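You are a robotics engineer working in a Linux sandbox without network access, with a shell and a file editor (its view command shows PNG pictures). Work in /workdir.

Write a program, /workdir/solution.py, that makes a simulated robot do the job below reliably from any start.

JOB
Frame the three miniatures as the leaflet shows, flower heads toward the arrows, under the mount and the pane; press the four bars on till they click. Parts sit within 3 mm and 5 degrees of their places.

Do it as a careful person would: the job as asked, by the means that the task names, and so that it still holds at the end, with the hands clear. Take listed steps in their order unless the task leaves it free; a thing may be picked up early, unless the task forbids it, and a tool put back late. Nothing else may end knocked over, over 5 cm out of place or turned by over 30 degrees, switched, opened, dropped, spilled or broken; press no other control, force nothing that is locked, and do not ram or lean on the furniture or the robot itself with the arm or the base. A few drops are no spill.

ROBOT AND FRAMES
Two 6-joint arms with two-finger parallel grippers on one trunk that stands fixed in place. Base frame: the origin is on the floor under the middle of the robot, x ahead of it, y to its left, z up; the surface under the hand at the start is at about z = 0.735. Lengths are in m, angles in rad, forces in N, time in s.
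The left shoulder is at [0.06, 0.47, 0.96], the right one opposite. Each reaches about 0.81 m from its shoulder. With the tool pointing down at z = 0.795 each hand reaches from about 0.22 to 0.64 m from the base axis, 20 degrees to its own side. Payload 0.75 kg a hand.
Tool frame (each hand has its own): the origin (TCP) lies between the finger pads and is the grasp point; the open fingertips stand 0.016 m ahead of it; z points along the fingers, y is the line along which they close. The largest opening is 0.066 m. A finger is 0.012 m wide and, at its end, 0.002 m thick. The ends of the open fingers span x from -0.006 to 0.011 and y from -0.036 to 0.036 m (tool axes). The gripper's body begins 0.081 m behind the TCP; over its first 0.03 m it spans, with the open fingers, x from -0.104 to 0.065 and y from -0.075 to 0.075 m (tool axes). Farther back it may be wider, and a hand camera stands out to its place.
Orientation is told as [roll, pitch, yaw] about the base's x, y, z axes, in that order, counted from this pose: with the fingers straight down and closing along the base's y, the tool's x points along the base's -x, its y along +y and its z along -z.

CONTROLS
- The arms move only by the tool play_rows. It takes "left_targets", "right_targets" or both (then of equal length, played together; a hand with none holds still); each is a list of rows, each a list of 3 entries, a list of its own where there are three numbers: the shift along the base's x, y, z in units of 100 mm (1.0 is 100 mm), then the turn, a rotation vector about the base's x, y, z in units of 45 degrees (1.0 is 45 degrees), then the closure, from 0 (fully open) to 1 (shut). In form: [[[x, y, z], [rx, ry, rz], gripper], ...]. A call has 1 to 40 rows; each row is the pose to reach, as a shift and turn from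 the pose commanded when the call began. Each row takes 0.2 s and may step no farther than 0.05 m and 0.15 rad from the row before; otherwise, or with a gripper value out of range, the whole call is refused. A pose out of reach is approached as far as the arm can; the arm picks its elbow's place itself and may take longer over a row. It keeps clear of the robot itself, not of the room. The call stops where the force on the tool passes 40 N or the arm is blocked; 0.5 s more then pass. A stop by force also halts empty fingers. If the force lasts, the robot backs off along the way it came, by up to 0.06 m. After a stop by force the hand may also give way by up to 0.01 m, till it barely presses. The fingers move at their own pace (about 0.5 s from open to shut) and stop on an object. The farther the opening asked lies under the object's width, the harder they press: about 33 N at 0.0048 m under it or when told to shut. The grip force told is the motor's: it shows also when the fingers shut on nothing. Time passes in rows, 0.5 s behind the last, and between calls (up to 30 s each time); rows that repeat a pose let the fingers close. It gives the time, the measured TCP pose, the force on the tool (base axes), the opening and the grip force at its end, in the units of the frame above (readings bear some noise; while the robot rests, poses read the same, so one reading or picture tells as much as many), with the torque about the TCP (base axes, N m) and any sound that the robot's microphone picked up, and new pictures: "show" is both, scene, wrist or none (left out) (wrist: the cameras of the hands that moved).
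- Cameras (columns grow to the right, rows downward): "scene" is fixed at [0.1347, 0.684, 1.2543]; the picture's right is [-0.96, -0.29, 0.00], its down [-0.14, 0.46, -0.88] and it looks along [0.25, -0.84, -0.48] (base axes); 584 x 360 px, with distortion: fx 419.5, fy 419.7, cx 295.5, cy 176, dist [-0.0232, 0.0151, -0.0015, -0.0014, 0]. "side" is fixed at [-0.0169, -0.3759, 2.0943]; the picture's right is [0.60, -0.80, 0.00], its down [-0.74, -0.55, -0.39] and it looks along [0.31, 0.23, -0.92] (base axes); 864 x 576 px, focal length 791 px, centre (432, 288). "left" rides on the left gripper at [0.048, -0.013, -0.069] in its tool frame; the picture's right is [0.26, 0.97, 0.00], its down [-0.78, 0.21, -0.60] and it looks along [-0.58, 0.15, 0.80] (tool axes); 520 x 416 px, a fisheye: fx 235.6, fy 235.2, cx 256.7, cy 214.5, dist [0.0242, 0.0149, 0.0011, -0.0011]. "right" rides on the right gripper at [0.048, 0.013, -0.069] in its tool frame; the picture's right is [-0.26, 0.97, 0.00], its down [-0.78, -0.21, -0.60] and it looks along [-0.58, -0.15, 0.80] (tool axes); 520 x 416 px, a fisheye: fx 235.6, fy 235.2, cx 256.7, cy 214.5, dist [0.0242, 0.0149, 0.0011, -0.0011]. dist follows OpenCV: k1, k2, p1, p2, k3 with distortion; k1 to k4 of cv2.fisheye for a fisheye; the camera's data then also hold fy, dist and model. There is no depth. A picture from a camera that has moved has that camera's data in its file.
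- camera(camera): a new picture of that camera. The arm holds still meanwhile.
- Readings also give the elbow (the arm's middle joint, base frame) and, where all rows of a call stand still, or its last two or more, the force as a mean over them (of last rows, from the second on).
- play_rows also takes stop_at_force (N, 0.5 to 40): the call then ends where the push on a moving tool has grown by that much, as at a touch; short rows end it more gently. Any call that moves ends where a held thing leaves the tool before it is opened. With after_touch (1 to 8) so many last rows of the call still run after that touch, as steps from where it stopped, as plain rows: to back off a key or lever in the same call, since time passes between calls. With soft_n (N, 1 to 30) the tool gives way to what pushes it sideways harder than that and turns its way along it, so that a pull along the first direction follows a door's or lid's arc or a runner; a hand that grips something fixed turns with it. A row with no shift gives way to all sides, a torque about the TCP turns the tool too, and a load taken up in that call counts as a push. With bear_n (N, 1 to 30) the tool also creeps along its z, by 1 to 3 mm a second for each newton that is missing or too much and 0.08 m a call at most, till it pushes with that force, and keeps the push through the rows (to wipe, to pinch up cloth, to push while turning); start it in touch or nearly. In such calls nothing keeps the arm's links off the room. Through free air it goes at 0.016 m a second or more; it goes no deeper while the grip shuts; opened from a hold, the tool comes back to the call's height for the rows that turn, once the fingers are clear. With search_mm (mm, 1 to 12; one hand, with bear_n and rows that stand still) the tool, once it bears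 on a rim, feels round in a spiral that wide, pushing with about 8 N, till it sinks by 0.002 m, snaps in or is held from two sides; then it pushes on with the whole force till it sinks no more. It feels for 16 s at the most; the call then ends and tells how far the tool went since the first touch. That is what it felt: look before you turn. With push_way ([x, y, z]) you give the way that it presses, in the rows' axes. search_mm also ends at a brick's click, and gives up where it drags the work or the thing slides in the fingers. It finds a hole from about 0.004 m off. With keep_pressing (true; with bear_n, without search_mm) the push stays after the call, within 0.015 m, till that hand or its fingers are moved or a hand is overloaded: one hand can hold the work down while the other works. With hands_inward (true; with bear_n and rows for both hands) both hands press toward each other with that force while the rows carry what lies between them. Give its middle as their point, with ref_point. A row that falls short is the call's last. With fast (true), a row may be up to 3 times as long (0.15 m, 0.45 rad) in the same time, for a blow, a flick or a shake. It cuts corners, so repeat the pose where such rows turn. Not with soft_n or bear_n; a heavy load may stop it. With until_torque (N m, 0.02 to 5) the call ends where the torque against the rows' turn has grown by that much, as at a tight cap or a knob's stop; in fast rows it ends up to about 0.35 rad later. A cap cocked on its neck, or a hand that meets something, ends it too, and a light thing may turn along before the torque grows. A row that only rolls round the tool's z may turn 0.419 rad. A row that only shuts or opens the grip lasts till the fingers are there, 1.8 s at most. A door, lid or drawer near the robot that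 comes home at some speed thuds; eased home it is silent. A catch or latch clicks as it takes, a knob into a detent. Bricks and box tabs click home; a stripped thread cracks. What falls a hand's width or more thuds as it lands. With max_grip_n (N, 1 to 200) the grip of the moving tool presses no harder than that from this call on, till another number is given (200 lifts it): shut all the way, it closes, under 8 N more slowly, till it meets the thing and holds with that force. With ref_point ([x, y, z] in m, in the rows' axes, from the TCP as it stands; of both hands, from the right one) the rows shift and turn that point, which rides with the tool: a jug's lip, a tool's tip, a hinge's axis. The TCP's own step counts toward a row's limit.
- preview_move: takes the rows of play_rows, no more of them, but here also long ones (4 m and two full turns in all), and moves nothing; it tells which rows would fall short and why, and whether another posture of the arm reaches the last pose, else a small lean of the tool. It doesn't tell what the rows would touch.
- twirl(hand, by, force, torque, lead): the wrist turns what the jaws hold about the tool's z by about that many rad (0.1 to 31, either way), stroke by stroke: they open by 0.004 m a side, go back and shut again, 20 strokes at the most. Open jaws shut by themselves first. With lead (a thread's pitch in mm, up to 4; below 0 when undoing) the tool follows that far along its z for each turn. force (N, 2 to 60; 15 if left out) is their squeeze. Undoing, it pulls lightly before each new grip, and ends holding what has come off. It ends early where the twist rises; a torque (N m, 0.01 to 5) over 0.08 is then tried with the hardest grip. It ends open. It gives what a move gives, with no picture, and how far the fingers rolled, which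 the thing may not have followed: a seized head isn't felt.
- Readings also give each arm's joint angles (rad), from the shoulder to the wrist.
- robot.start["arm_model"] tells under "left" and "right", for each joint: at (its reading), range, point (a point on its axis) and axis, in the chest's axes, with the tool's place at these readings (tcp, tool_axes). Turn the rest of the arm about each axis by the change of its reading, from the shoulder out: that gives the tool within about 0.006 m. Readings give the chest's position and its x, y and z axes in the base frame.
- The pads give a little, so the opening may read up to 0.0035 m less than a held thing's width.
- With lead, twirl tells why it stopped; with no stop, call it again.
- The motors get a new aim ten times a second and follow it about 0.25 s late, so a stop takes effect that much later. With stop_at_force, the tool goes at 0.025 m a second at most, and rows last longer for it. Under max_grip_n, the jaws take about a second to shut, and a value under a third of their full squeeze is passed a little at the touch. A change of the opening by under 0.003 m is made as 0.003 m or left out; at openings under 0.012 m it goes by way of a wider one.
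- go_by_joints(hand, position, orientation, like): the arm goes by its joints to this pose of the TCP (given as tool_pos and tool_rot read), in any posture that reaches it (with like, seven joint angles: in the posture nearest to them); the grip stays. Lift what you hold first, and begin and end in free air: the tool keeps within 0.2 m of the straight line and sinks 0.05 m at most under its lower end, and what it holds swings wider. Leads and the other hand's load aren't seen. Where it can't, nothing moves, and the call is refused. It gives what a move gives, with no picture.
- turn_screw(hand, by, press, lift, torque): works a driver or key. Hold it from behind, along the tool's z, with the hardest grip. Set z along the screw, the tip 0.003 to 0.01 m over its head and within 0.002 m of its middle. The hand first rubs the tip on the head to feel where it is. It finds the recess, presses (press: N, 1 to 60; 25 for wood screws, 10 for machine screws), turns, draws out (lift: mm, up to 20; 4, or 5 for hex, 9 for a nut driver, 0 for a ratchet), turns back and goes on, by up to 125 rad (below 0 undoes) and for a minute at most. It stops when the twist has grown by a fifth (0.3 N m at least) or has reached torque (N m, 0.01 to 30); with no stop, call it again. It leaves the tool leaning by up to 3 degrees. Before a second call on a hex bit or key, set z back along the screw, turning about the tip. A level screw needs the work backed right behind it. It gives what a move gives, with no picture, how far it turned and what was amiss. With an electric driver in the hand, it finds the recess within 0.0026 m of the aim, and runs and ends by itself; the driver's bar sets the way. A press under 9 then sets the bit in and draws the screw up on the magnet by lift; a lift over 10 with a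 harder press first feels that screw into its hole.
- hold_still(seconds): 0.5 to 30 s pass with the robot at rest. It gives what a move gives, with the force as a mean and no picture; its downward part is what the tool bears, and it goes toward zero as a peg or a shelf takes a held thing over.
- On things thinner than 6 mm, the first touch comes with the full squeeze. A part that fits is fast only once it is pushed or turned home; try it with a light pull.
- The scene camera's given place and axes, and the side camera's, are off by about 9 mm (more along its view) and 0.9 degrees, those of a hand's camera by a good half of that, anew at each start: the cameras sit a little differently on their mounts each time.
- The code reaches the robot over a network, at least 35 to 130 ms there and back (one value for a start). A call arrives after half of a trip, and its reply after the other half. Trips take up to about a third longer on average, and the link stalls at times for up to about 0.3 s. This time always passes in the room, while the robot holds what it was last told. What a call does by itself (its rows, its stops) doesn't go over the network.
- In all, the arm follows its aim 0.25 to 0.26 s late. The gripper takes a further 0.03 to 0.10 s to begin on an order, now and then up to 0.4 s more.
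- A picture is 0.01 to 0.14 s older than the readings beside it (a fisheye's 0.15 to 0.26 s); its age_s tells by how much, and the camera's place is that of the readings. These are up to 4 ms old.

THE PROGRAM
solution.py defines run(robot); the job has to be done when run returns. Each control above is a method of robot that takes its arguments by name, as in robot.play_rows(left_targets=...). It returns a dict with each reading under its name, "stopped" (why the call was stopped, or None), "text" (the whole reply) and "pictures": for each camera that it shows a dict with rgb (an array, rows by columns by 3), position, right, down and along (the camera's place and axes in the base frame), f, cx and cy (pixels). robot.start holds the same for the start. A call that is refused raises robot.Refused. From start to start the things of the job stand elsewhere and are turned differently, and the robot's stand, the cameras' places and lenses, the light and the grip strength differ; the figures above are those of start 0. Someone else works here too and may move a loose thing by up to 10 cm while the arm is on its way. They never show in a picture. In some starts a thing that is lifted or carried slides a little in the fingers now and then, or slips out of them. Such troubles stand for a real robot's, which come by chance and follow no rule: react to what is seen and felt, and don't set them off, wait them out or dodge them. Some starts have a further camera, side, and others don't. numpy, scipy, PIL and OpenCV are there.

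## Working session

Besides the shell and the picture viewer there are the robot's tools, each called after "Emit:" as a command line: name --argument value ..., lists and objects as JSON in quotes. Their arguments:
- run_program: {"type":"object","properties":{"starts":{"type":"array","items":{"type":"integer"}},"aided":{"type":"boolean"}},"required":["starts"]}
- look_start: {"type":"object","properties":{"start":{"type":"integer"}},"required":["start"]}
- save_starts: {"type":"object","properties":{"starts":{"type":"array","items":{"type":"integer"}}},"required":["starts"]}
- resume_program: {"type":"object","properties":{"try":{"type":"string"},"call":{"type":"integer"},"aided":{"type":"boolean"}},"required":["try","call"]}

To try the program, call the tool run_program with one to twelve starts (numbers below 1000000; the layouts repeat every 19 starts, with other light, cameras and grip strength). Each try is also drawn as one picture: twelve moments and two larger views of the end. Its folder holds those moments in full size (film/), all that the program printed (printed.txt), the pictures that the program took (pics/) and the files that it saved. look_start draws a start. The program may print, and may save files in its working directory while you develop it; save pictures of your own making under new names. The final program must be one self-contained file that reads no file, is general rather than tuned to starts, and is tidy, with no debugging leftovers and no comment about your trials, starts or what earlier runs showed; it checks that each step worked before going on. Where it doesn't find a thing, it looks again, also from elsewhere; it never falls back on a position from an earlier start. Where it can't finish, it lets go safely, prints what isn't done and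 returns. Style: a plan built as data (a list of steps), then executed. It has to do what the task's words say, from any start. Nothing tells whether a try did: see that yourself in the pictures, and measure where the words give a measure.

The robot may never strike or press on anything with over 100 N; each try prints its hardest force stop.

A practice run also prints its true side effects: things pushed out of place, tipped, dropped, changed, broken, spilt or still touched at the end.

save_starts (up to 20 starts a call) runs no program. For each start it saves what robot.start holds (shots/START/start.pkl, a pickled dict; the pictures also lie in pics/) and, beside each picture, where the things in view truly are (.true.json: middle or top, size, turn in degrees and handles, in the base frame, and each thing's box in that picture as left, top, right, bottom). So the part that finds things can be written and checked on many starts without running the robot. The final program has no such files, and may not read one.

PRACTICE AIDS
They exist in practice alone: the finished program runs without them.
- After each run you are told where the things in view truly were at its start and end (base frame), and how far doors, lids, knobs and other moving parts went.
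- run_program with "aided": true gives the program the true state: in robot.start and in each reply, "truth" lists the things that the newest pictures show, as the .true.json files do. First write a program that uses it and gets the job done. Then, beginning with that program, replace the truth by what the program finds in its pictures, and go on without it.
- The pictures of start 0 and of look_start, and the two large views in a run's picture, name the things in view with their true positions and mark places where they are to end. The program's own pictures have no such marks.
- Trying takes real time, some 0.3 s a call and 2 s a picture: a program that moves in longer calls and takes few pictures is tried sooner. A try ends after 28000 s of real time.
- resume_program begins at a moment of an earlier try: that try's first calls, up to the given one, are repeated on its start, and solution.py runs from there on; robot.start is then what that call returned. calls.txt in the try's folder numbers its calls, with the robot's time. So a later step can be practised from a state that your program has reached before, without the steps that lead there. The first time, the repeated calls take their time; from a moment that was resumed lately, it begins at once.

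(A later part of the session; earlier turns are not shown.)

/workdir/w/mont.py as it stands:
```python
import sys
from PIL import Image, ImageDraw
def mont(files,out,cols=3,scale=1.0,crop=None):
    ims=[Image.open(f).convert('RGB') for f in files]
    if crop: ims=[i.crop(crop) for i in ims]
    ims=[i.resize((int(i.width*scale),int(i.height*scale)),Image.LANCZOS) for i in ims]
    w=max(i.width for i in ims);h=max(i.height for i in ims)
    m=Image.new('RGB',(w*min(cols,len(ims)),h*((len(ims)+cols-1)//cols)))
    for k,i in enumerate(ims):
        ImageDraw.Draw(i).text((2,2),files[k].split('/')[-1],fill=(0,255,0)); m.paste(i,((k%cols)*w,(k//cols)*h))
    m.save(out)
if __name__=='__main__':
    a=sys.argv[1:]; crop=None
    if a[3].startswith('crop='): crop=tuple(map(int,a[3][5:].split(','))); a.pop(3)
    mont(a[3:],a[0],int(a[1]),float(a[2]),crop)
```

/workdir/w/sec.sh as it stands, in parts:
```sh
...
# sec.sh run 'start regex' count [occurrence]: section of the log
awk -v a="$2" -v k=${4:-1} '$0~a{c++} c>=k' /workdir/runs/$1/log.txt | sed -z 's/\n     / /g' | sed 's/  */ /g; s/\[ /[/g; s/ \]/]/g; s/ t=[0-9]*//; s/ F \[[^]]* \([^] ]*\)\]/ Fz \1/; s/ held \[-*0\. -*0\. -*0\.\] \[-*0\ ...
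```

Emit:
run_program --starts '[78,80,82,84,87,89,93,94]' --aided true

```text
start 78: the program ran to its end; ended at 733 s after 651 calls; force stops 0; side effects: none; picture: runs/017_start78/film.png
truly, at the start (base frame, m): triple picture frame middle [0.416, -0.122, 0.751], turned -86.0 degrees; pink cosmos miniature middle [0.306, 0.08, 0.749], turned -89.0 degrees; purple agapanthus miniature middle [0.302, 0.24, 0.749], turned -89.0 degrees; yellow daisy miniature middle [0.304, 0.16, 0.749], turned -89.0 degrees; green window mount middle [0.389, 0.162, 0.75], turned -89.0 degrees; clear pane middle [0.479, 0.164, 0.75], turned -89.0 degrees; long frame bar middle [0.553, -0.5, 0.746], turned -129.0 degrees; long frame bar middle [0.425, -0.438, 0.747], turned -93.0 degrees; short frame bar middle [0.289, -0.076, 0.741], turned -170.0 degrees; short frame bar middle [0.323, -0.3, 0.747], turned 102.0 degrees; board for pictures middle [0.389, 0.162, 0.742], turned -89.0 degrees; leaflet middle [0.616, -0.132, 0.882], turned -91.0 degrees; board for frame bars middle [0.4, -0.437, 0.738], turned -93.0 degrees
truly, at the end (base frame, m): triple picture frame middle [0.419, -0.117, 0.751], turned -85.0 degrees; pink cosmos miniature middle [0.415, -0.058, 0.752], turned -85.0 degrees; purple agapanthus miniature middle [0.419, -0.118, 0.752], turned -85.0 degrees; yellow daisy miniature middle [0.425, -0.178, 0.752], turned -85.0 degrees; green window mount middle [0.419, -0.117, 0.756], turned -85.0 degrees; clear pane middle [0.42, -0.118, 0.758], turned -85.0 degrees; long frame bar middle [0.456, -0.114, 0.767], turned -85.0 degrees; long frame bar middle [0.382, -0.12, 0.767], turned -85.0 degrees; short frame bar middle [0.428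, -0.219, 0.767], turned -85.0 degrees; short frame bar middle [0.411, -0.016, 0.767], turned -85.0 degrees; board for frame bars middle [0.4, -0.437, 0.738], turned -93.0 degrees; board for pictures middle [0.389, 0.162, 0.742], turned -89.0 degrees
lay the yellow miniature in: the yellow miniature slid in the jaws
Done.
robot time 733 real 1067 cpu 153 looks 206

start 80: the program ran to its end; ended at 741 s after 353 calls; force stops 0; side effects: none; picture: runs/017_start80/film.png
truly, at the start (base frame, m): triple picture frame middle [0.496, -0.025, 0.751], turned -92.0 degrees; pink cosmos miniature middle [0.37, 0.168, 0.749], turned -87.0 degrees; purple agapanthus miniature middle [0.362, 0.328, 0.749], turned -87.0 degrees; yellow daisy miniature middle [0.366, 0.248, 0.749], turned -87.0 degrees; green window mount middle [0.451, 0.253, 0.75], turned -87.0 degrees; clear pane middle [0.541, 0.257, 0.75], turned -87.0 degrees; long frame bar middle [0.543, -0.378, 0.747], turned -93.0 degrees; long frame bar middle [0.477, -0.329, 0.747], turned -87.0 degrees; short frame bar middle [0.33, -0.137, 0.741], turned 35.0 degrees; short frame bar middle [0.395, -0.092, 0.741], turned 141.0 degrees; board for frame bars middle [0.452, -0.331, 0.738], turned -87.0 degrees; leaflet middle [0.666, -0.045, 0.882], turned -88.0 degrees; board for pictures middle [0.451, 0.253, 0.742], turned -87.0 degrees
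truly, at the end (base frame, m): triple picture frame middle [0.496, -0.025, 0.751], turned -92.0 degrees; pink cosmos miniature middle [0.452, 0.119, 0.744], turned 89.0 degrees; purple agapanthus miniature middle [0.362, 0.328, 0.749], turned -87.0 degrees; yellow daisy miniature middle [0.366, 0.248, 0.749], turned -87.0 degrees; green window mount middle [0.451, 0.253, 0.75], turned -87.0 degrees; clear pane middle [0.541, 0.257, 0.75], turned -87.0 degrees; long frame bar middle [0.543, -0.378, 0.747], turned -93.0 degrees; long frame bar middle [0.477, -0.329, 0.747], turned -87.0 degrees; short frame bar middle [0.33, -0.137, 0.741], turned 35.0 degrees; short frame bar middle [0.395, -0.092, 0.741], turned 141.0 degrees; board for frame bars middle [0.452, -0.331, 0.738], turned -87.0 degrees; board for pictures middle [0.451, 0.253, 0.742], turned -87.0 degrees
lay the pink miniature in: the pink miniature slipped out of the left hand
find the parts: not found: pink miniature
find the parts: not found: pink miniature
find the parts: not found: pink miniature
Not done: find the parts; lay the pink miniature in; lay the purple miniature in; lay the yellow miniature in; lay the mount in; lay the pane in; feel that the pane lies flat; lay the first long bar in; press the first long bar on; lay the second long bar in; press the second long bar on; lay the first short bar in; press the first short bar on; lay the second short bar in; press the second short bar on
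robot time 741 real 905 cpu 236 looks 114

start 82: the program ran to its end; ended at 1123 s after 1089 calls; force stops 0; side effects: none; picture: runs/017_start82/film.png
truly, at the start (base frame, m): triple picture frame middle [0.501, -0.076, 0.751], turned -96.0 degrees; pink cosmos miniature middle [0.428, 0.127, 0.749], turned -86.0 degrees; purple agapanthus miniature middle [0.416, 0.287, 0.749], turned -86.0 degrees; yellow daisy miniature middle [0.422, 0.207, 0.749], turned -86.0 degrees; green window mount middle [0.507, 0.213, 0.75], turned -86.0 degrees; clear pane middle [0.597, 0.219, 0.75], turned -86.0 degrees; long frame bar middle [0.604, -0.431, 0.747], turned -127.0 degrees; long frame bar middle [0.508, -0.378, 0.747], turned -92.0 degrees; short frame bar middle [0.403, -0.395, 0.747], turned -131.0 degrees; short frame bar middle [0.604, -0.156, 0.741], turned 101.0 degrees; board for frame bars middle [0.483, -0.378, 0.738], turned -92.0 degrees; board for pictures middle [0.507, 0.213, 0.742], turned -86.0 degrees; leaflet middle [0.722, -0.085, 0.882], turned -90.0 degrees
truly, at the end (base frame, m): triple picture frame middle [0.5, -0.069, 0.751], turned -94.0 degrees; pink cosmos miniature middle [0.504, -0.01, 0.752], turned -94.0 degrees; purple agapanthus miniature middle [0.501, -0.069, 0.752], turned -94.0 degrees; yellow daisy miniature middle [0.496, -0.129, 0.752], turned -94.0 degrees; green window mount middle [0.5, -0.07, 0.756], turned -94.0 degrees; clear pane middle [0.499, -0.068, 0.758], turned -94.0 degrees; long frame bar middle [0.537, -0.072, 0.767], turned -94.0 degrees; long frame bar middle [0.463, -0.067, 0.767], turned 87.0 degrees; short frame bar middle [0.507, 0.032, 0.767], turned -93.0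 degrees; short frame bar middle [0.494, -0.171, 0.767], turned 86.0 degrees; board for frame bars middle [0.483, -0.378, 0.738], turned -92.0 degrees; board for pictures middle [0.507, 0.213, 0.742], turned -86.0 degrees
lay the mount in: the mount slipped out of the left hand
lay the first short bar in: the first short bar slid in the jaws
lay the first short bar in: the first short bar slid in the jaws
lay the first short bar in: the first short bar slid in the jaws
lay the first short bar in: the first short bar slid in the jaws
lay the first short bar in: the first short bar slid in the jaws
lay the first short bar in: the first short bar slid in the jaws
lay the first short bar in: the first short bar slid in the jaws
Done.
robot time 1123 real 1697 cpu 208 looks 301

start 84: the program ran to its end; ended at 903 s after 813 calls; force stops 0; side effects: none; picture: runs/017_start84/film.png
truly, at the start (base frame, m): triple picture frame middle [0.395, 0.066, 0.751], turned -88.0 degrees; pink cosmos miniature middle [0.308, 0.275, 0.749], turned -85.0 degrees; purple agapanthus miniature middle [0.293, 0.435, 0.749], turned -85.0 degrees; yellow daisy miniature middle [0.301, 0.355, 0.749], turned -85.0 degrees; green window mount middle [0.385, 0.363, 0.75], turned -85.0 degrees; clear pane middle [0.475, 0.371, 0.75], turned -85.0 degrees; long frame bar middle [0.248, -0.218, 0.741], turned 92.0 degrees; long frame bar middle [0.425, -0.22, 0.747], turned -90.0 degrees; short frame bar middle [0.48, -0.104, 0.747], turned -123.0 degrees; short frame bar middle [0.498, -0.198, 0.747], turned 100.0 degrees; board for frame bars middle [0.4, -0.22, 0.738], turned -90.0 degrees; board for pictures middle [0.385, 0.363, 0.742], turned -85.0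 degrees; leaflet middle [0.622, 0.065, 0.882], turned -90.0 degrees
truly, at the end (base frame, m): triple picture frame middle [0.403, 0.062, 0.751], turned -86.0 degrees; pink cosmos miniature middle [0.399, 0.123, 0.752], turned -86.0 degrees; purple agapanthus miniature middle [0.404, 0.063, 0.752], turned -86.0 degrees; yellow daisy miniature middle [0.407, 0.002, 0.752], turned -86.0 degrees; green window mount middle [0.403, 0.062, 0.756], turned 94.0 degrees; clear pane middle [0.404, 0.061, 0.758], turned 94.0 degrees; long frame bar middle [0.367, 0.06, 0.767], turned 94.0 degrees; long frame bar middle [0.44, 0.065, 0.767], turned -86.0 degrees; short frame bar middle [0.411, -0.04, 0.767], turned -85.0 degrees; short frame bar middle [0.396, 0.164, 0.767], turned -86.0 degrees; board for pictures middle [0.385, 0.363, 0.742], turned -85.0 degrees; board for frame bars middle [0.4, -0.22, 0.738], turned -90.0 degrees
lay the first long bar in: the right hand stopped: it could not reach its goal
lay the first long bar in: the right hand stopped: it could not reach its goal
Done.
robot time 903 real 1343 cpu 174 looks 220

start 87: the program ran to its end; ended at 1277 s after 721 calls; force stops 0; side effects: none; picture: runs/017_start87/film.png
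truly, at the start (base frame, m): triple picture frame middle [0.491, -0.13, 0.751], turned -107.0 degrees; pink cosmos miniature middle [0.425, 0.075, 0.749], turned -89.0 degrees; purple agapanthus miniature middle [0.422, 0.235, 0.749], turned -89.0 degrees; yellow daisy miniature middle [0.424, 0.155, 0.749], turned -89.0 degrees; green window mount middle [0.509, 0.156, 0.75], turned -89.0 degrees; clear pane middle [0.599, 0.158, 0.75], turned -89.0 degrees; long frame bar middle [0.54, -0.487, 0.747], turned 90.0 degrees; long frame bar middle [0.503, -0.422, 0.747], turned -93.0 degrees; short frame bar middle [0.442, -0.491, 0.747], turned -137.0 degrees; short frame bar middle [0.36, -0.315, 0.747], turned -126.0 degrees; board for frame bars middle [0.478, -0.421, 0.738], turned -93.0 degrees; board for pictures middle [0.509, 0.156, 0.742], turned -89.0 degrees; leaflet middle [0.716, -0.11, 0.882], turned -90.0 degrees
truly, at the end (base frame, m): triple picture frame middle [0.491, -0.13, 0.751], turned -107.0 degrees; pink cosmos miniature middle [0.51, -0.072, 0.752], turned -107.0 degrees; purple agapanthus miniature middle [0.491, -0.131, 0.752], turned -107.0 degrees; yellow daisy miniature middle [0.474, -0.188, 0.752], turned -107.0 degrees; green window mount middle [0.492, -0.13, 0.756], turned -107.0 degrees; clear pane middle [0.599, 0.152, 0.771], turned -91.0 degrees; long frame bar middle [0.54, -0.487, 0.747], turned 90.0 degrees; long frame bar middle [0.503, -0.422, 0.747], turned -93.0 degrees; short frame bar middle [0.442, -0.491, 0.747], turned -137.0 degrees; short frame bar middle [0.36, -0.315, 0.747], turned -126.0 degrees; board for frame bars middle [0.478, -0.421, 0.738], turned -93.0 degrees
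lay the pane in: the pane was not caught by the jaws
find the parts: not found: pane
find the parts: not found: pane
find the parts: not found: pane
Not done: find the parts; lay the pane in; feel that the pane lies flat; lay the first long bar in; press the first long bar on; lay the second long bar in; press the second long bar on; lay the first short bar in; press the first short bar on; lay the second short bar in; press the second short bar on
robot time 1277 real 1629 cpu 475 looks 215

start 89: the program ran to its end; ended at 776 s after 715 calls; force stops 0; side effects: none; picture: runs/017_start89/film.png
truly, at the start (base frame, m): triple picture frame middle [0.464, -0.032, 0.751], turned -88.0 degrees; pink cosmos miniature middle [0.378, 0.164, 0.749], turned -81.0 degrees; purple agapanthus miniature middle [0.353, 0.322, 0.749], turned -81.0 degrees; yellow daisy miniature middle [0.365, 0.243, 0.749], turned -81.0 degrees; green window mount middle [0.449, 0.256, 0.75], turned -81.0 degrees; clear pane middle [0.538, 0.27, 0.75], turned -81.0 degrees; long frame bar middle [0.558, -0.257, 0.747], turned -87.0 degrees; long frame bar middle [0.471, -0.307, 0.747], turned -89.0 degrees; short frame bar middle [0.305, -0.121, 0.741], turned -96.0 degrees; short frame bar middle [0.28, -0.268, 0.741], turned 21.0 degrees; board for pictures middle [0.449, 0.256, 0.742], turned -81.0 degrees; board for frame bars middle [0.446, -0.307, 0.738], turned -89.0 degrees; leaflet middle [0.672, -0.035, 0.882], turned -90.0 degrees
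truly, at the end (base frame, m): triple picture frame middle [0.465, -0.032, 0.751], turned -88.0 degrees; pink cosmos miniature middle [0.462, 0.028, 0.752], turned -88.0 degrees; purple agapanthus miniature middle [0.464, -0.032, 0.752], turned -88.0 degrees; yellow daisy miniature middle [0.466, -0.092, 0.752], turned -88.0 degrees; green window mount middle [0.465, -0.031, 0.756], turned -88.0 degrees; clear pane middle [0.465, -0.033, 0.758], turned -88.0 degrees; long frame bar middle [0.428, -0.033, 0.767], turned -88.0 degrees; long frame bar middle [0.502, -0.03, 0.767], turned 92.0 degrees; short frame bar middle [0.468, -0.134, 0.767], turned -88.0 degrees; short frame bar middle [0.462, 0.07, 0.767], turned -88.0 degrees; board for frame bars middle [0.446, -0.307, 0.738], turned -89.0 degrees; board for pictures middle [0.449, 0.256, 0.742], turned -81.0 degrees
Done.
robot time 776 real 1148 cpu 165 looks 209

start 93: the program ran to its end; ended at 762 s after 713 calls; force stops 0; side effects: none; picture: runs/017_start93/film.png
truly, at the start (base frame, m): triple picture frame middle [0.434, -0.127, 0.751], turned -98.0 degrees; pink cosmos miniature middle [0.317, 0.076, 0.749], turned -86.0 degrees; purple agapanthus miniature middle [0.306, 0.236, 0.749], turned -86.0 degrees; yellow daisy miniature middle [0.312, 0.156, 0.749], turned -86.0 degrees; green window mount middle [0.396, 0.161, 0.75], turned -86.0 degrees; clear pane middle [0.486, 0.167, 0.75], turned -86.0 degrees; long frame bar middle [0.484, -0.416, 0.747], turned -93.0 degrees; long frame bar middle [0.424, -0.412, 0.747], turned -93.0 degrees; short frame bar middle [0.594, -0.455, 0.741], turned -163.0 degrees; short frame bar middle [0.289, -0.09, 0.741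], turned 135.0 degrees; board for frame bars middle [0.4, -0.411, 0.738], turned -93.0 degrees; board for pictures middle [0.396, 0.161, 0.742], turned -86.0 degrees; leaflet middle [0.614, -0.131, 0.882], turned -89.0 degrees
truly, at the end (base frame, m): triple picture frame middle [0.438, -0.124, 0.751], turned -98.0 degrees; pink cosmos miniature middle [0.446, -0.066, 0.752], turned -98.0 degrees; purple agapanthus miniature middle [0.437, -0.125, 0.752], turned -98.0 degrees; yellow daisy miniature middle [0.428, -0.184, 0.752], turned -98.0 degrees; green window mount middle [0.438, -0.125, 0.756], turned -98.0 degrees; clear pane middle [0.436, -0.125, 0.758], turned -98.0 degrees; long frame bar middle [0.474, -0.13, 0.767], turned -99.0 degrees; long frame bar middle [0.401, -0.119, 0.767], turned -98.0 degrees; short frame bar middle [0.452, -0.023, 0.767], turned 82.0 degrees; short frame bar middle [0.423, -0.225, 0.767], turned -99.0 degrees; board for frame bars middle [0.4, -0.411, 0.738], turned -93.0 degrees; board for pictures middle [0.396, 0.161, 0.742], turned -86.0 degrees
lay the first short bar in: the first short bar slid in the jaws
Done.
robot time 762 real 1086 cpu 143 looks 206

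start 94: the program ran to its end; ended at 883 s after 759 calls; force stops 0; side effects: none; picture: runs/017_start94/film.png
truly, at the start (base frame, m): triple picture frame middle [0.484, 0.025, 0.751], turned -88.0 degrees; pink cosmos miniature middle [0.334, 0.225, 0.749], turned -91.0 degrees; purple agapanthus miniature middle [0.338, 0.385, 0.749], turned -91.0 degrees; yellow daisy miniature middle [0.336, 0.305, 0.749], turned -91.0 degrees; green window mount middle [0.421, 0.303, 0.75], turned -91.0 degrees; clear pane middle [0.511, 0.301, 0.75], turned -91.0 degrees; long frame bar middle [0.577, -0.309, 0.747], turned -53.0 degrees; long frame bar middle [0.462, -0.248, 0.747], turned -89.0 degrees; short frame bar middle [0.341, 0.051, 0.741], turned 168.0 degrees; short frame bar middle [0.397, -0.349, 0.747], turned 85.0 degrees; board for pictures middle [0.421, 0.303, 0.742], turned -91.0 degrees; board for frame bars middle [0.437, -0.249, 0.738], turned -89.0 degrees; leaflet middle [0.662, 0.019, 0.882], turned -91.0 degrees
truly, at the end (base frame, m): triple picture frame middle [0.482, 0.026, 0.751], turned -89.0 degrees; pink cosmos miniature middle [0.481, 0.085, 0.752], turned -89.0 degrees; purple agapanthus miniature middle [0.482, 0.026, 0.752], turned -88.0 degrees; yellow daisy miniature middle [0.484, -0.035, 0.752], turned -89.0 degrees; green window mount middle [0.481, 0.026, 0.756], turned -89.0 degrees; clear pane middle [0.482, 0.027, 0.758], turned 91.0 degrees; long frame bar middle [0.519, 0.027, 0.767], turned 91.0 degrees; long frame bar middle [0.445, 0.025, 0.767], turned -89.0 degrees; short frame bar middle [0.48, 0.128, 0.767], turned 90.0 degrees; short frame bar middle [0.324, -0.084, 0.741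], turned -90.0 degrees; board for pictures middle [0.421, 0.303, 0.742], turned -91.0 degrees; board for frame bars middle [0.437, -0.249, 0.738], turned -89.0 degrees
lay the pink miniature in: the pink miniature slipped out of the left hand
lay the pink miniature in: the pink miniature slid in the jaws
lay the second short bar in: the second short bar slid in the jaws
lay the second short bar in: the second short bar slid in the jaws
lay the second short bar in: the second short bar slid in the jaws
lay the second short bar in: the second short bar slid in the jaws
lay the second short bar in: the second short bar slid in the jaws
lay the second short bar in: the second short bar slid in the jaws
lay the second short bar in: the second short bar slid in the jaws
lay the second short bar in: the second short bar slid in the jaws
lay the second short bar in: the second short bar slid in the jaws
lay the second short bar in: the second short bar slid in the jaws
lay the second short bar in: the second short bar slid in the jaws
lay the second short bar in: the second short bar slid in the jaws
lay the second short bar in: the second short bar slid in the jaws
lay the second short bar in: the second short bar slid in the jaws
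Not done: lay the second short bar in; press the second short bar on
robot time 883 real 1227 cpu 175 looks 205
```

```bash
cd /workdir; cat > w/pl.sh <<'E'
#!/bin/sh
# pl.sh run from to [width]: log lines, one look per line
sed -n "$2,$3p" runs/$1/log.txt | awk '/^     (held|tool)/{sub(/^ +/," "); printf "%s",$0; next} {printf "\n%s",$0}' | sed 's/  */ /g' | cut -c1-${4:-200}
E
chmod +x w/pl.sh; w/pl.sh 017_start80 1 75
```

```text
 L1 t=7 c3 n0 
 found frame [492.7 -47. 735. ] -97 tilt 0
 L2 t=12 c7 n0 frame:240/0.97(1.8mm,0.1d)
 found leaflet [598.6 -68.4 736.2] -92 tilt 75
 L3 t=17 c11 n0 frame:132/0.99(15.9mm,2.0d)
 hues [[8.0, -1.0, 4.0], [1.0, 3.0, -3.0], [2.0, -12.0, 13.0]]
 L4 t=20 c13 n0 frame:232/0.98
 found pink miniature [372.6 161.5 744.7] -88 tilt 1
 found first short bar [ 325.8 -142.5 739.2] -56 tilt 1
 found second short bar [390.8 -99.8 737.9] -130 tilt 2
 L5 t=38 c15 n0 frame:352/0.99 sshort:49/0.98(3.8mm,1.8d)
 found first long bar [ 470.2 -341.5 740.9] -89 tilt 2
 L6 t=54 c17 n0 frame:235/0.95(1.2mm,0.2d)
 found second long bar [ 535.8 -389.1 740.3] -94 tilt 0
 L7 t=68 c19 n0 
 L8 t=80 c21 n0 fshort:31/0.70(3.2mm,1.4d)
 found one board [ 446.5 -339.4 734.9] -88 tilt 0
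 L9 t=92 c23 n0 frame:48/0.94
 L10 t=110 c26 n0 frame:101/0.97(26.1mm,3.8d) fshort:38/1.00(2.6mm,0.3d)
 found other board [451. 246.6 735. ] -88 tilt 0
 found purple miniature [366.9 326. 743.6] -88 tilt 1
 L11 t=121 c30 n0 frame:270/0.98(1.7mm,0.2d) oboard:127/1.00(2.3mm,0.2d) purpl:35/1.00(2.9mm,0.6d)
 found mount [453.7 246.1 751. ] -88 tilt 0
 found yellow miniature [369. 243.7 745.7] -88 tilt 1
 found pane [544.2 249.4 750.3] -88 tilt 3
== pick pink miniature left grip [-7.2 0. 16.2] lean 25 roll 0 on frame from [371.8 163.4 745.9] to [497.4 27.9 749. ]
 L12 t=132 c34 n0 frame:52/0.96(1.9mm,0.2d) pink:58/1.00 pane:34/1.00(2.1mm,1.5d) tool [-0.2 1.7 73.5] [ 1. -0.4 0.2] w 54.0
 L13 t=135 c38 n0 pink:81/1.00 tool [-0.8 0.4 24.2] [ 0.2 0.1 -0.1] w 54.0
 L14 t=138 c41 n1 pink:91/1.00 tool [ 0.1 -0.9 9.8] [ 0.2 0.8 -0.3] w 54.0
 L15 t=140 c45 n1 pink:100/1.00 tool [-0. 0.6 -0.3] [0.2 0. 0. ] w 54.0
 L16 t=140 c46 n0 pink:100/1.00 tool [ 0. 0.6 -0.3] [ 0.2 0. -0. ] w 54.0
 L17 t=142 c48 n0 pink:74/1.00 held [-1. -0. 0.2] [ 0. -0.2 0.1] w 40.9
 L18 t=144 c50 n0 pink=:70/0.96 held [-1. -0. 0.2] [ 0. -0.2 0.1] w 40.9
== lay pink miniature left grip [-8.1 0. 15.6] lean 25 roll -0 on frame from [372.1 162.7 776. ] to [497.3 27.9 749. ]
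 >> c51 stopped in row 8 (left hand): the held thing left the tool; the commanded pose is now the measured one
lay the pink miniature in: the pink miniature slipped out of the left hand
 TRUTH pink cosmos miniature [452. 119. 744.] 89.0 180
 L19 t=153 c56 n0 frame:334/0.98(1.2mm,0.2d)
 L20 t=166 c61 n0 frame:422/0.97
 L21 t=178 c66 n0 frame:261/0.98
 L22 t=191 c71 n0 frame:233/0.97
 L23 t=195 c75 n0 frame:357/0.97
 L24 t=200 c77 n0 frame:228/0.95
 L25 t=204 c79 n0 
 L26 t=208 c81 n0 
 L27 t=214 c85 n0 frame:38/0.91(1.3mm,0.2d)
 L28 t=224 c88 n0 frame:76/0.87
 L29 t=229 c92 n0 frame:269/0.98
 L30 t=233 c94 n0 
 L31 t=237 c96 n0 
 L32 t=247 c99 n0 frame:160/0.98
 L33 t=252 c103 n0 frame:320/0.95
 L34 t=256 c105 n0 frame:73/0.91
 L35 t=261 c109 n0 
 L36 t=265 c111 n0 
 L37 t=271 c115 n0 frame:208/0.94
 L38 t=281 c118 n0 frame:168/0.98
 L39 t=284 c120 n0 frame:121/0.97
 L40 t=288 c122 n0 
 L41 t=291 c124 n0 
 L42 t=302 c129 n0 frame:114/0.94
 L43 t=306 c131 n0 frame:35/0.93(1.1mm,0.2d)
 L44 t=310 c133 n0 
 L45 t=313 c135 n0 
 L46 t=317 c137 n0 frame:154/0.96
 L47 t=329 c142 n0 frame:223/0.98(1.4mm,0.2d)
 L48 t=333 c144 n0 frame:22/0.96
 L49 t=337 c146 n0 
```

View /workdir/runs/017_start80/film.png

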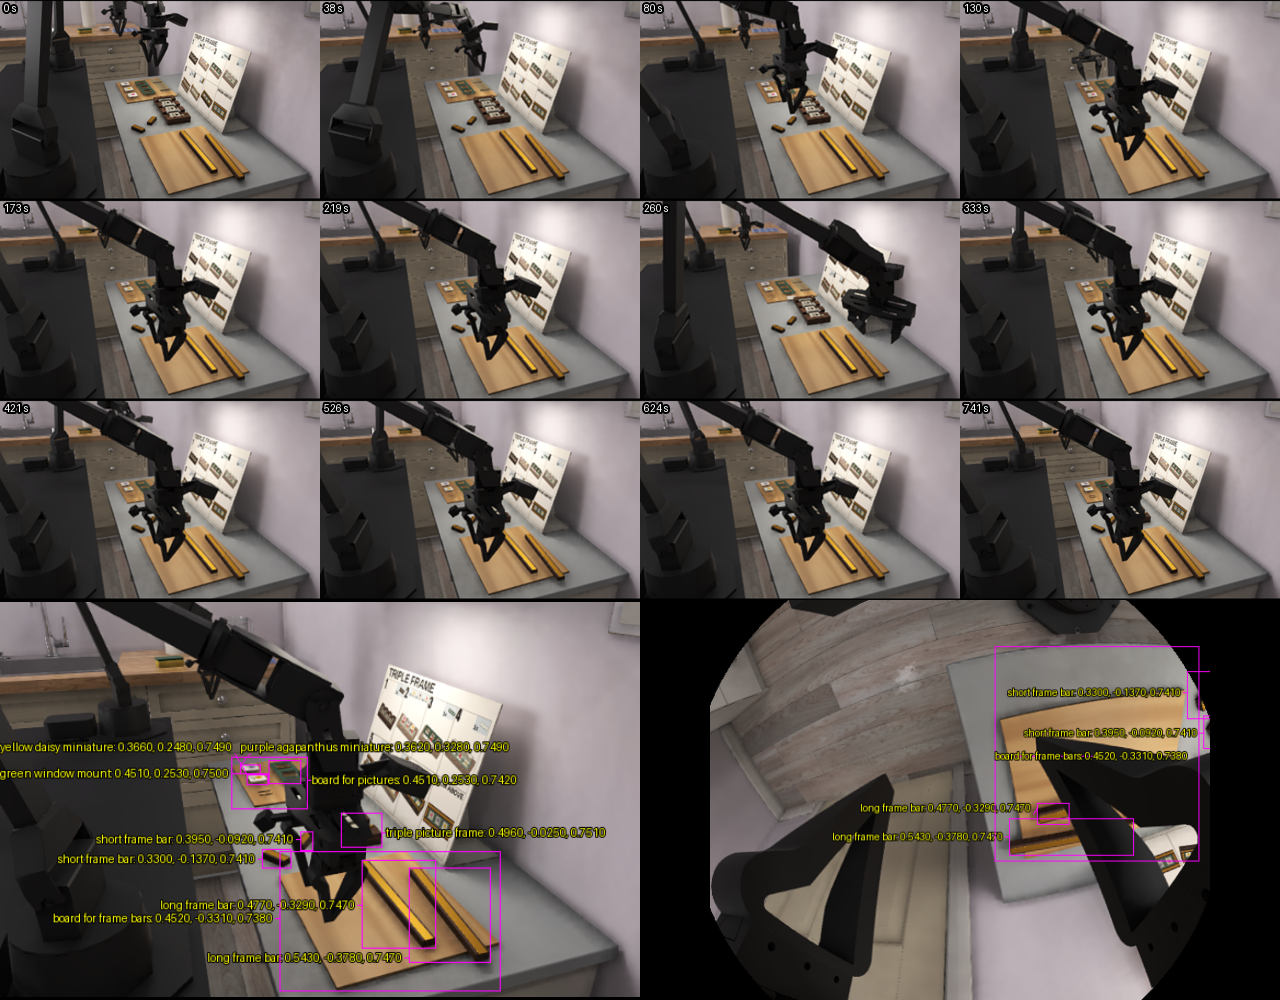

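```bash
cd /workdir; n=$(grep -n '== pick pane' runs/017_start87/log.txt | head -1 | cut -d: -f1); w/pl.sh 017_start87 $n $((n+32)); echo; echo; n=$(grep -n '== pick second short' runs/017_start94/log.txt | head -1 | cut -d: -f1); w/pl.sh 017_start94 $n $((n+75))
```

```text
== pick pane left grip [-69. 0. 13.4] lean 20 roll 0 on other board from [594.3 165. 748.9] to [420.2 120.6 745.3]
 L115 t=482 c394 n0 pane:75/1.00 tool [-8.4 -1.4 64.6] [ 0.5 1.8 -0.6] w 66.0
 L116 t=484 c396 n0 pane:89/1.00 tool [ 1.9 -1.7 23.5] [-0. -0.4 -0. ] w 66.0
 L117 t=487 c399 n1 pane:90/1.00 tool [ 0.9 -0.6 6.8] [-0.3 -0.2 -0.2] w 66.0
 TRUTH clear pane [585. 157. 762.] -90.0 41
 L118 t=495 c408 n8 pane!:15/0.19 tool [ 0.3 0.7 -2.7] [-0. 0.1 -0. ] w 66.0
 TRUTH clear pane [580. 155. 755.] -93.0 23
 L119 t=503 c416 n7 pane!:4/0.05 tool [0.9 0.1 0.4] [-0.1 0.3 0.1] w 66.0
lay the pane in: the pane was not caught by the jaws
 TRUTH clear pane [599. 152. 771.] -91.0 90
 TRUTH board for pictures [536. 156. 742.] -92.0 0
 L120 t=511 c422 n0 frame:40/0.82
 L121 t=517 c424 n0 
 L122 t=526 c428 n0 frame:86/0.81
 L123 t=540 c433 n0 frame:93/0.95
 L124 t=546 c435 n0 frame:170/0.92
 L125 t=552 c437 n0 frame:129/0.78(1.0mm,0.2d)
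 L126 t=558 c439 n0 
 L127 t=563 c441 n0 
 L128 t=571 c445 n0 frame:53/0.87
 L129 t=585 c450 n0 frame:19/0.89
 L130 t=590 c452 n0 frame:74/0.90
 L131 t=597 c454 n0 
 L132 t=602 c456 n0 
 L133 t=615 c459 n0 frame:89/0.96
 L134 t=622 c461 n0 frame:201/0.86
 L135 t=628 c463 n0 frame:89/0.75
 L136 t=635 c465 n0 



== pick second short bar right grip [-9.9 0. 18.8] lean 15 roll 0 on frame from [ 396.6 -345.4 742.1] to [480.5 -71.1 760.6]
 L161 t=736 c607 n0 frame:12/1.00(1.2mm,0.1d) sshort:84/1.00 tool [-0.5 0.3 73.8] [ 0.3 0.1 -0.1] w 32.1
 L162 t=738 c609 n0 sshort:108/1.00 tool [-1.9 0.1 29.6] [-0.1 0.1 0.2] w 32.1
 L163 t=741 c613 n0 sshort:98/0.73 tool [ 0.6 -0.8 14.7] [-0.2 0. -0.1] w 32.1
 L164 t=742 c615 n1 sshort:90/0.67 tool [-0.4 0.6 -0.1] [ 0.1 0.4 -0.2] w 32.1
 L165 t=742 c616 n0 sshort:90/0.67 tool [-0.4 0.6 -0.1] [ 0. 0.4 -0.2] w 32.1
 L166 t=744 c618 n0 sshort=:50/0.88x0.59 held [-0.4 -0. 0.1] [-0. -0.4 0. ] w 20.2
 L167 t=745 c620 n0 sshort=:50/0.88x0.59 held [-0.4 -0. 0.1] [-0. -0.4 0. ] w 20.2
== lay second short bar right grip [-10.3 0. 18.5] lean 15 roll 0 on frame from [ 394.9 -344.8 771.2] to [480.5 -71.1 760.6]
 L168 t=750 c624 n0 sshort:51/0.88x0.59 frame:264/0.89x0.72 held [ 0.1 -0. 0.4] [-0.1 -0.2 -0. ] part [-2.6 -0.1 46.7] [ 0. 0.5 -0.8] F [-10.1 -11.8 0.6] w 20.2
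 L169 t=753 c628 n0 sshort:51/0.88x0.59(1.3mm,0.1d) frame:257/0.87x0.68 held [-1. -0. 0.2] [-0.1 -0.2 -0. ] part [ 1.8 0.7 28.6] [-0. -0.5 0.6] F [0.4 2.6 4.2] w 20.2
 L170 t=764 c639 n8 sshortW:48/0.84x0.59(3.2mm,1.4d) frame:263/0.91 held [-3.6 0. -0.7] [-0. -1.6 -0.3] part [ 3. -0.3 16.3] [-0.2 -1.2 -0.3] F [-7.5 -8.4 -0.3] w 20.2
lay the second short bar in: the second short bar slid in the jaws
== lay second short bar right grip [-14. -0. 18.3] lean 13 roll 0 on frame from [483.7 -71.4 776.9] to [480.6 -71.2 760.6]
 L171 t=766 c641 n0 sshort:50/0.85x0.59 frame:265/0.91x0.75 held [-0.6 -0. -0.1] [ 0. -0. -0.] part [-0.6 0.7 46.8] [-0.3 0.4 0.1] F [-1.7 -0.3 -6.6] w 20.2
 L172 t=769 c645 n0 sshortW:51/0.88x0.59(5.7mm,0.1d) frame:261/0.87x0.69 held [4.9 0. 1.2] [ 0.1 -0. 0. ] part [-5.1 -0.3 26.2] [ 0. -0.4 0.2] F [1.8 1.3 4.6] w 20.2
lay the second short bar in: the second short bar slid in the jaws
== lay second short bar right grip [-9. -0. 18.2] lean 13 roll 0 on frame from [475.7 -71.5 786.9] to [480.6 -71.2 760.6]
 L173 t=771 c647 n0 sshort:51/0.88x0.59 frame:264/0.91x0.75 held [-0.5 0. -0.3] [-0. -0.1 -0. ] part [-1. -0.4 48. ] [-0.2 0.1 0.1] F [-7.9 -8.8 -0.5] w 20.2
 L174 t=773 c649 n0 sshort:51/0.88x0.59(1.5mm,0.2d) frame:256/0.87x0.68 held [-1.9 0. -0.5] [-0. 0.1 0. ] part [ 2.6 1.3 29. ] [ 0.3 -0.1 0.2] F [1.6 3.4 4.7] w 20.2
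 L175 t=782 c658 n8 sshortW:49/0.84x0.59(3.0mm,0.8d) frame:261/0.91 held [-4.6 0. -1.4] [ 0. -0.8 -0.1] part [ 3.5 -0.7 14.8] [ 0.2 -0.9 -0.2] F [ 1.1 -0.2 -1.9] w 20.2
lay the second short bar in: the second short bar slid in the jaws
== lay second short bar right grip [-13.7 -0.1 18.5] lean 12 roll 0 on frame from [484.2 -71.7 775.4] to [480.7 -71.2 760.6]
 L176 t=784 c660 n0 sshort:51/0.88x0.59 frame:259/0.91x0.75 held [0.5 0. 0.1] [-0. -0.1 -0.1] part [ 0.1 1. 54.7] [ 0.2 -0.1 0.2] F [-0.4 -2.8 -5.5] w 20.2
 L177 t=786 c662 n0 sshort:49/0.84x0.59(1.7mm,0.2d) frame:253/0.85x0.68 held [-1.2 -0. -0.2] [ 0. 0.1 -0. ] part [ 1.9 0.9 25.7] [-0.1 0.2 0.3] F [-1.4 -1.1 4.2] w 20.2
 L178 t=790 c666 n3 sshortW:49/0.84x0.59(8.4mm,0.9d) frame:270/0.89 held [6.7 0. 1.9] [0.1 1. 0.2] part [-8.4 0.2 14.1] [ 0.3 0.6 -0. ] F [ 5.5 5.5 -0.7] w 20.2
lay the second short bar in: the second short bar slid in the jaws
== lay second short bar right grip [-6.8 -0. 18.1] lean 13 roll -0 on frame from [472.4 -71.1 774.7] to [480.7 -71.2 760.6]
 L179 t=792 c668 n0 sshortW:56/1.00(3.9mm,3.3d) frame:254/0.91x0.75 held [-4.9 -0.3 0.8] [-0.2 3.2 0.4] part [ 0.7 -2.9 48.4] [-0.6 3.8 0.4] F [ -9.8 -10.2 -0.3] w 20.2
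lay the second short bar in: the second short bar slid in the jaws
== lay second short bar right grip [-11.4 0.2 16.3] lean 16 roll -0 on frame from [481.7 -73.9 809. ] to [480.7 -71.2 760.6]
 L180 t=794 c670 n0 sshort=:58/1.00 frame:243/0.90x0.75 held [ 0. 0. -0.] [-0. -0. 0.] part [-0.9 0.5 52.2] [ 0.1 -0. 0.1] F [11.6 13.4 -3.4] w 20.2
 L181 t=796 c672 n0 sshortW:51/0.88x0.59(2.3mm,3.1d) frame:254/0.87x0.68 held [-0.5 0.2 -2. ] [ 0.4 -3. -0.3] part [ 1.2 -0.3 26.7] [-0.1 -3.2 -0.6] F [-0.9 1.2 4.2] w 20.2
 L182 t=802 c679 n6 sshortW:50/0.85x0.59(3.0mm,0.8d) frame:267/0.89 held [-3.1 0.3 -3.1] [ 0.5 -3.8 -0.4] part [ 2.9 0.5 15.3] [-0. -0.9 -0.2] F [ 1.9 1.8 -2.7] w 20.2
lay the second short bar in: the second short bar slid in the jaws
== lay second short bar right grip [-15.3 -0.1 18.4] lean 13 roll -0 on frame from [483.7 -70.6 775.9] to [480.7 -71.2 760.6]
 L183 t=805 c681 n0 sshort:49/0.84x0.59(1.3mm,0.3d) frame:262/0.91x0.75 held [1.3 0. 0.3] [-0. -0.3 -0.1] part [-0.7 -0.4 54.4] [ 0. -0.3 -0.2] F [ 1.1 0.6 -7. ] w 20.2
 L184 t=809 c687 n0 sshortW:51/0.88x0.59(4.6mm,0.5d) frame:262/0.90x0.74 held [5.6 0. 1.5] [-0. 0.2 0. ] part [-5.5 -1.5 25.2] [-0.4 0.6 -0.4] F [-1.7 -1.1 3.7] w 20.2
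lay the second short bar in: the second short bar slid in the jaws
== lay second short bar right grip [-9.5 -0. 18.1] lean 13 roll -0 on frame from [475.4 -72.7 785.8] to [480.7 -71.2 760.6]
 L185 t=815 c694 n0 sshortW:58/1.00(1.0mm,2.3d) frame:245/0.90x0.75 held [-1.5 -0.2 0.8] [0. 2.3 0.4] part [ 1. 0.6 56.5] [-0.2 2.2 0.4] F [ 1.6 2.4 -4.9] w 20.2
 L186 t=818 c698 n0 sshort:51/0.88x0.59(1.1mm,0.2d) frame:256/0.87x0.69 held [-2.5 -0.2 0.4] [0.1 2.2 0.5] part [ 1.5 -0.1 26.5] [-0.1 -0.1 0.1] F [-0.2 0.6 4.5] w 20.2
 L187 t=823 c703 n4 sshort:49/0.84x0.59(2.2mm,0.1d) frame:263/0.88 held [-4.6 -0.2 -0.1] [0.2 2.2 0.5] part [ 2.3 0.1 16.2] [-0.1 0.5 0. ] F [-2.7 -3.4 -1.5] w 20.2
lay the second short bar in: the second short bar slid in the jaws
== lay second short bar right grip [-14. 0.1 17.2] lean 15 roll -1 on frame from [483.1 -70.9 776.8] to [480.7 -71.1 760.6]
 L188 t=825 c705 n0 sshort:58/1.00(3.0mm,0.1d) frame:247/0.89x0.72 held [ 2.7 -0. 1.1] [ 0.1 -0.1 0. ] part [-1.1 -0.5 54.5] [-0.1 -0.4 -0.1] F [12.9 13.8 -3.8] w 20.2
lay the second short bar in: the second short bar slid in the jaws
== lay second short bar right grip [-11.1 0.1 16.9] lean 15 roll -1 on frame from [479.9 -71.5 815.2] to [480.7 -71.1 760.6]
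```

```bash
cd /workdir; python3 w/mont.py w/a.png 2 0.62 runs/017_start87/L116.jpg runs/017_start87/L117.jpg runs/017_start87/L118.jpg runs/017_start87/L119.jpg; python3 w/mont.py w/b.png 2 1.0 crop=200,200,840,700 runs/017_start94/L163.jpg runs/017_start94/L166.jpg runs/017_start94/L170.jpg runs/017_start94/L180.jpg
```

```text
(no output)
```

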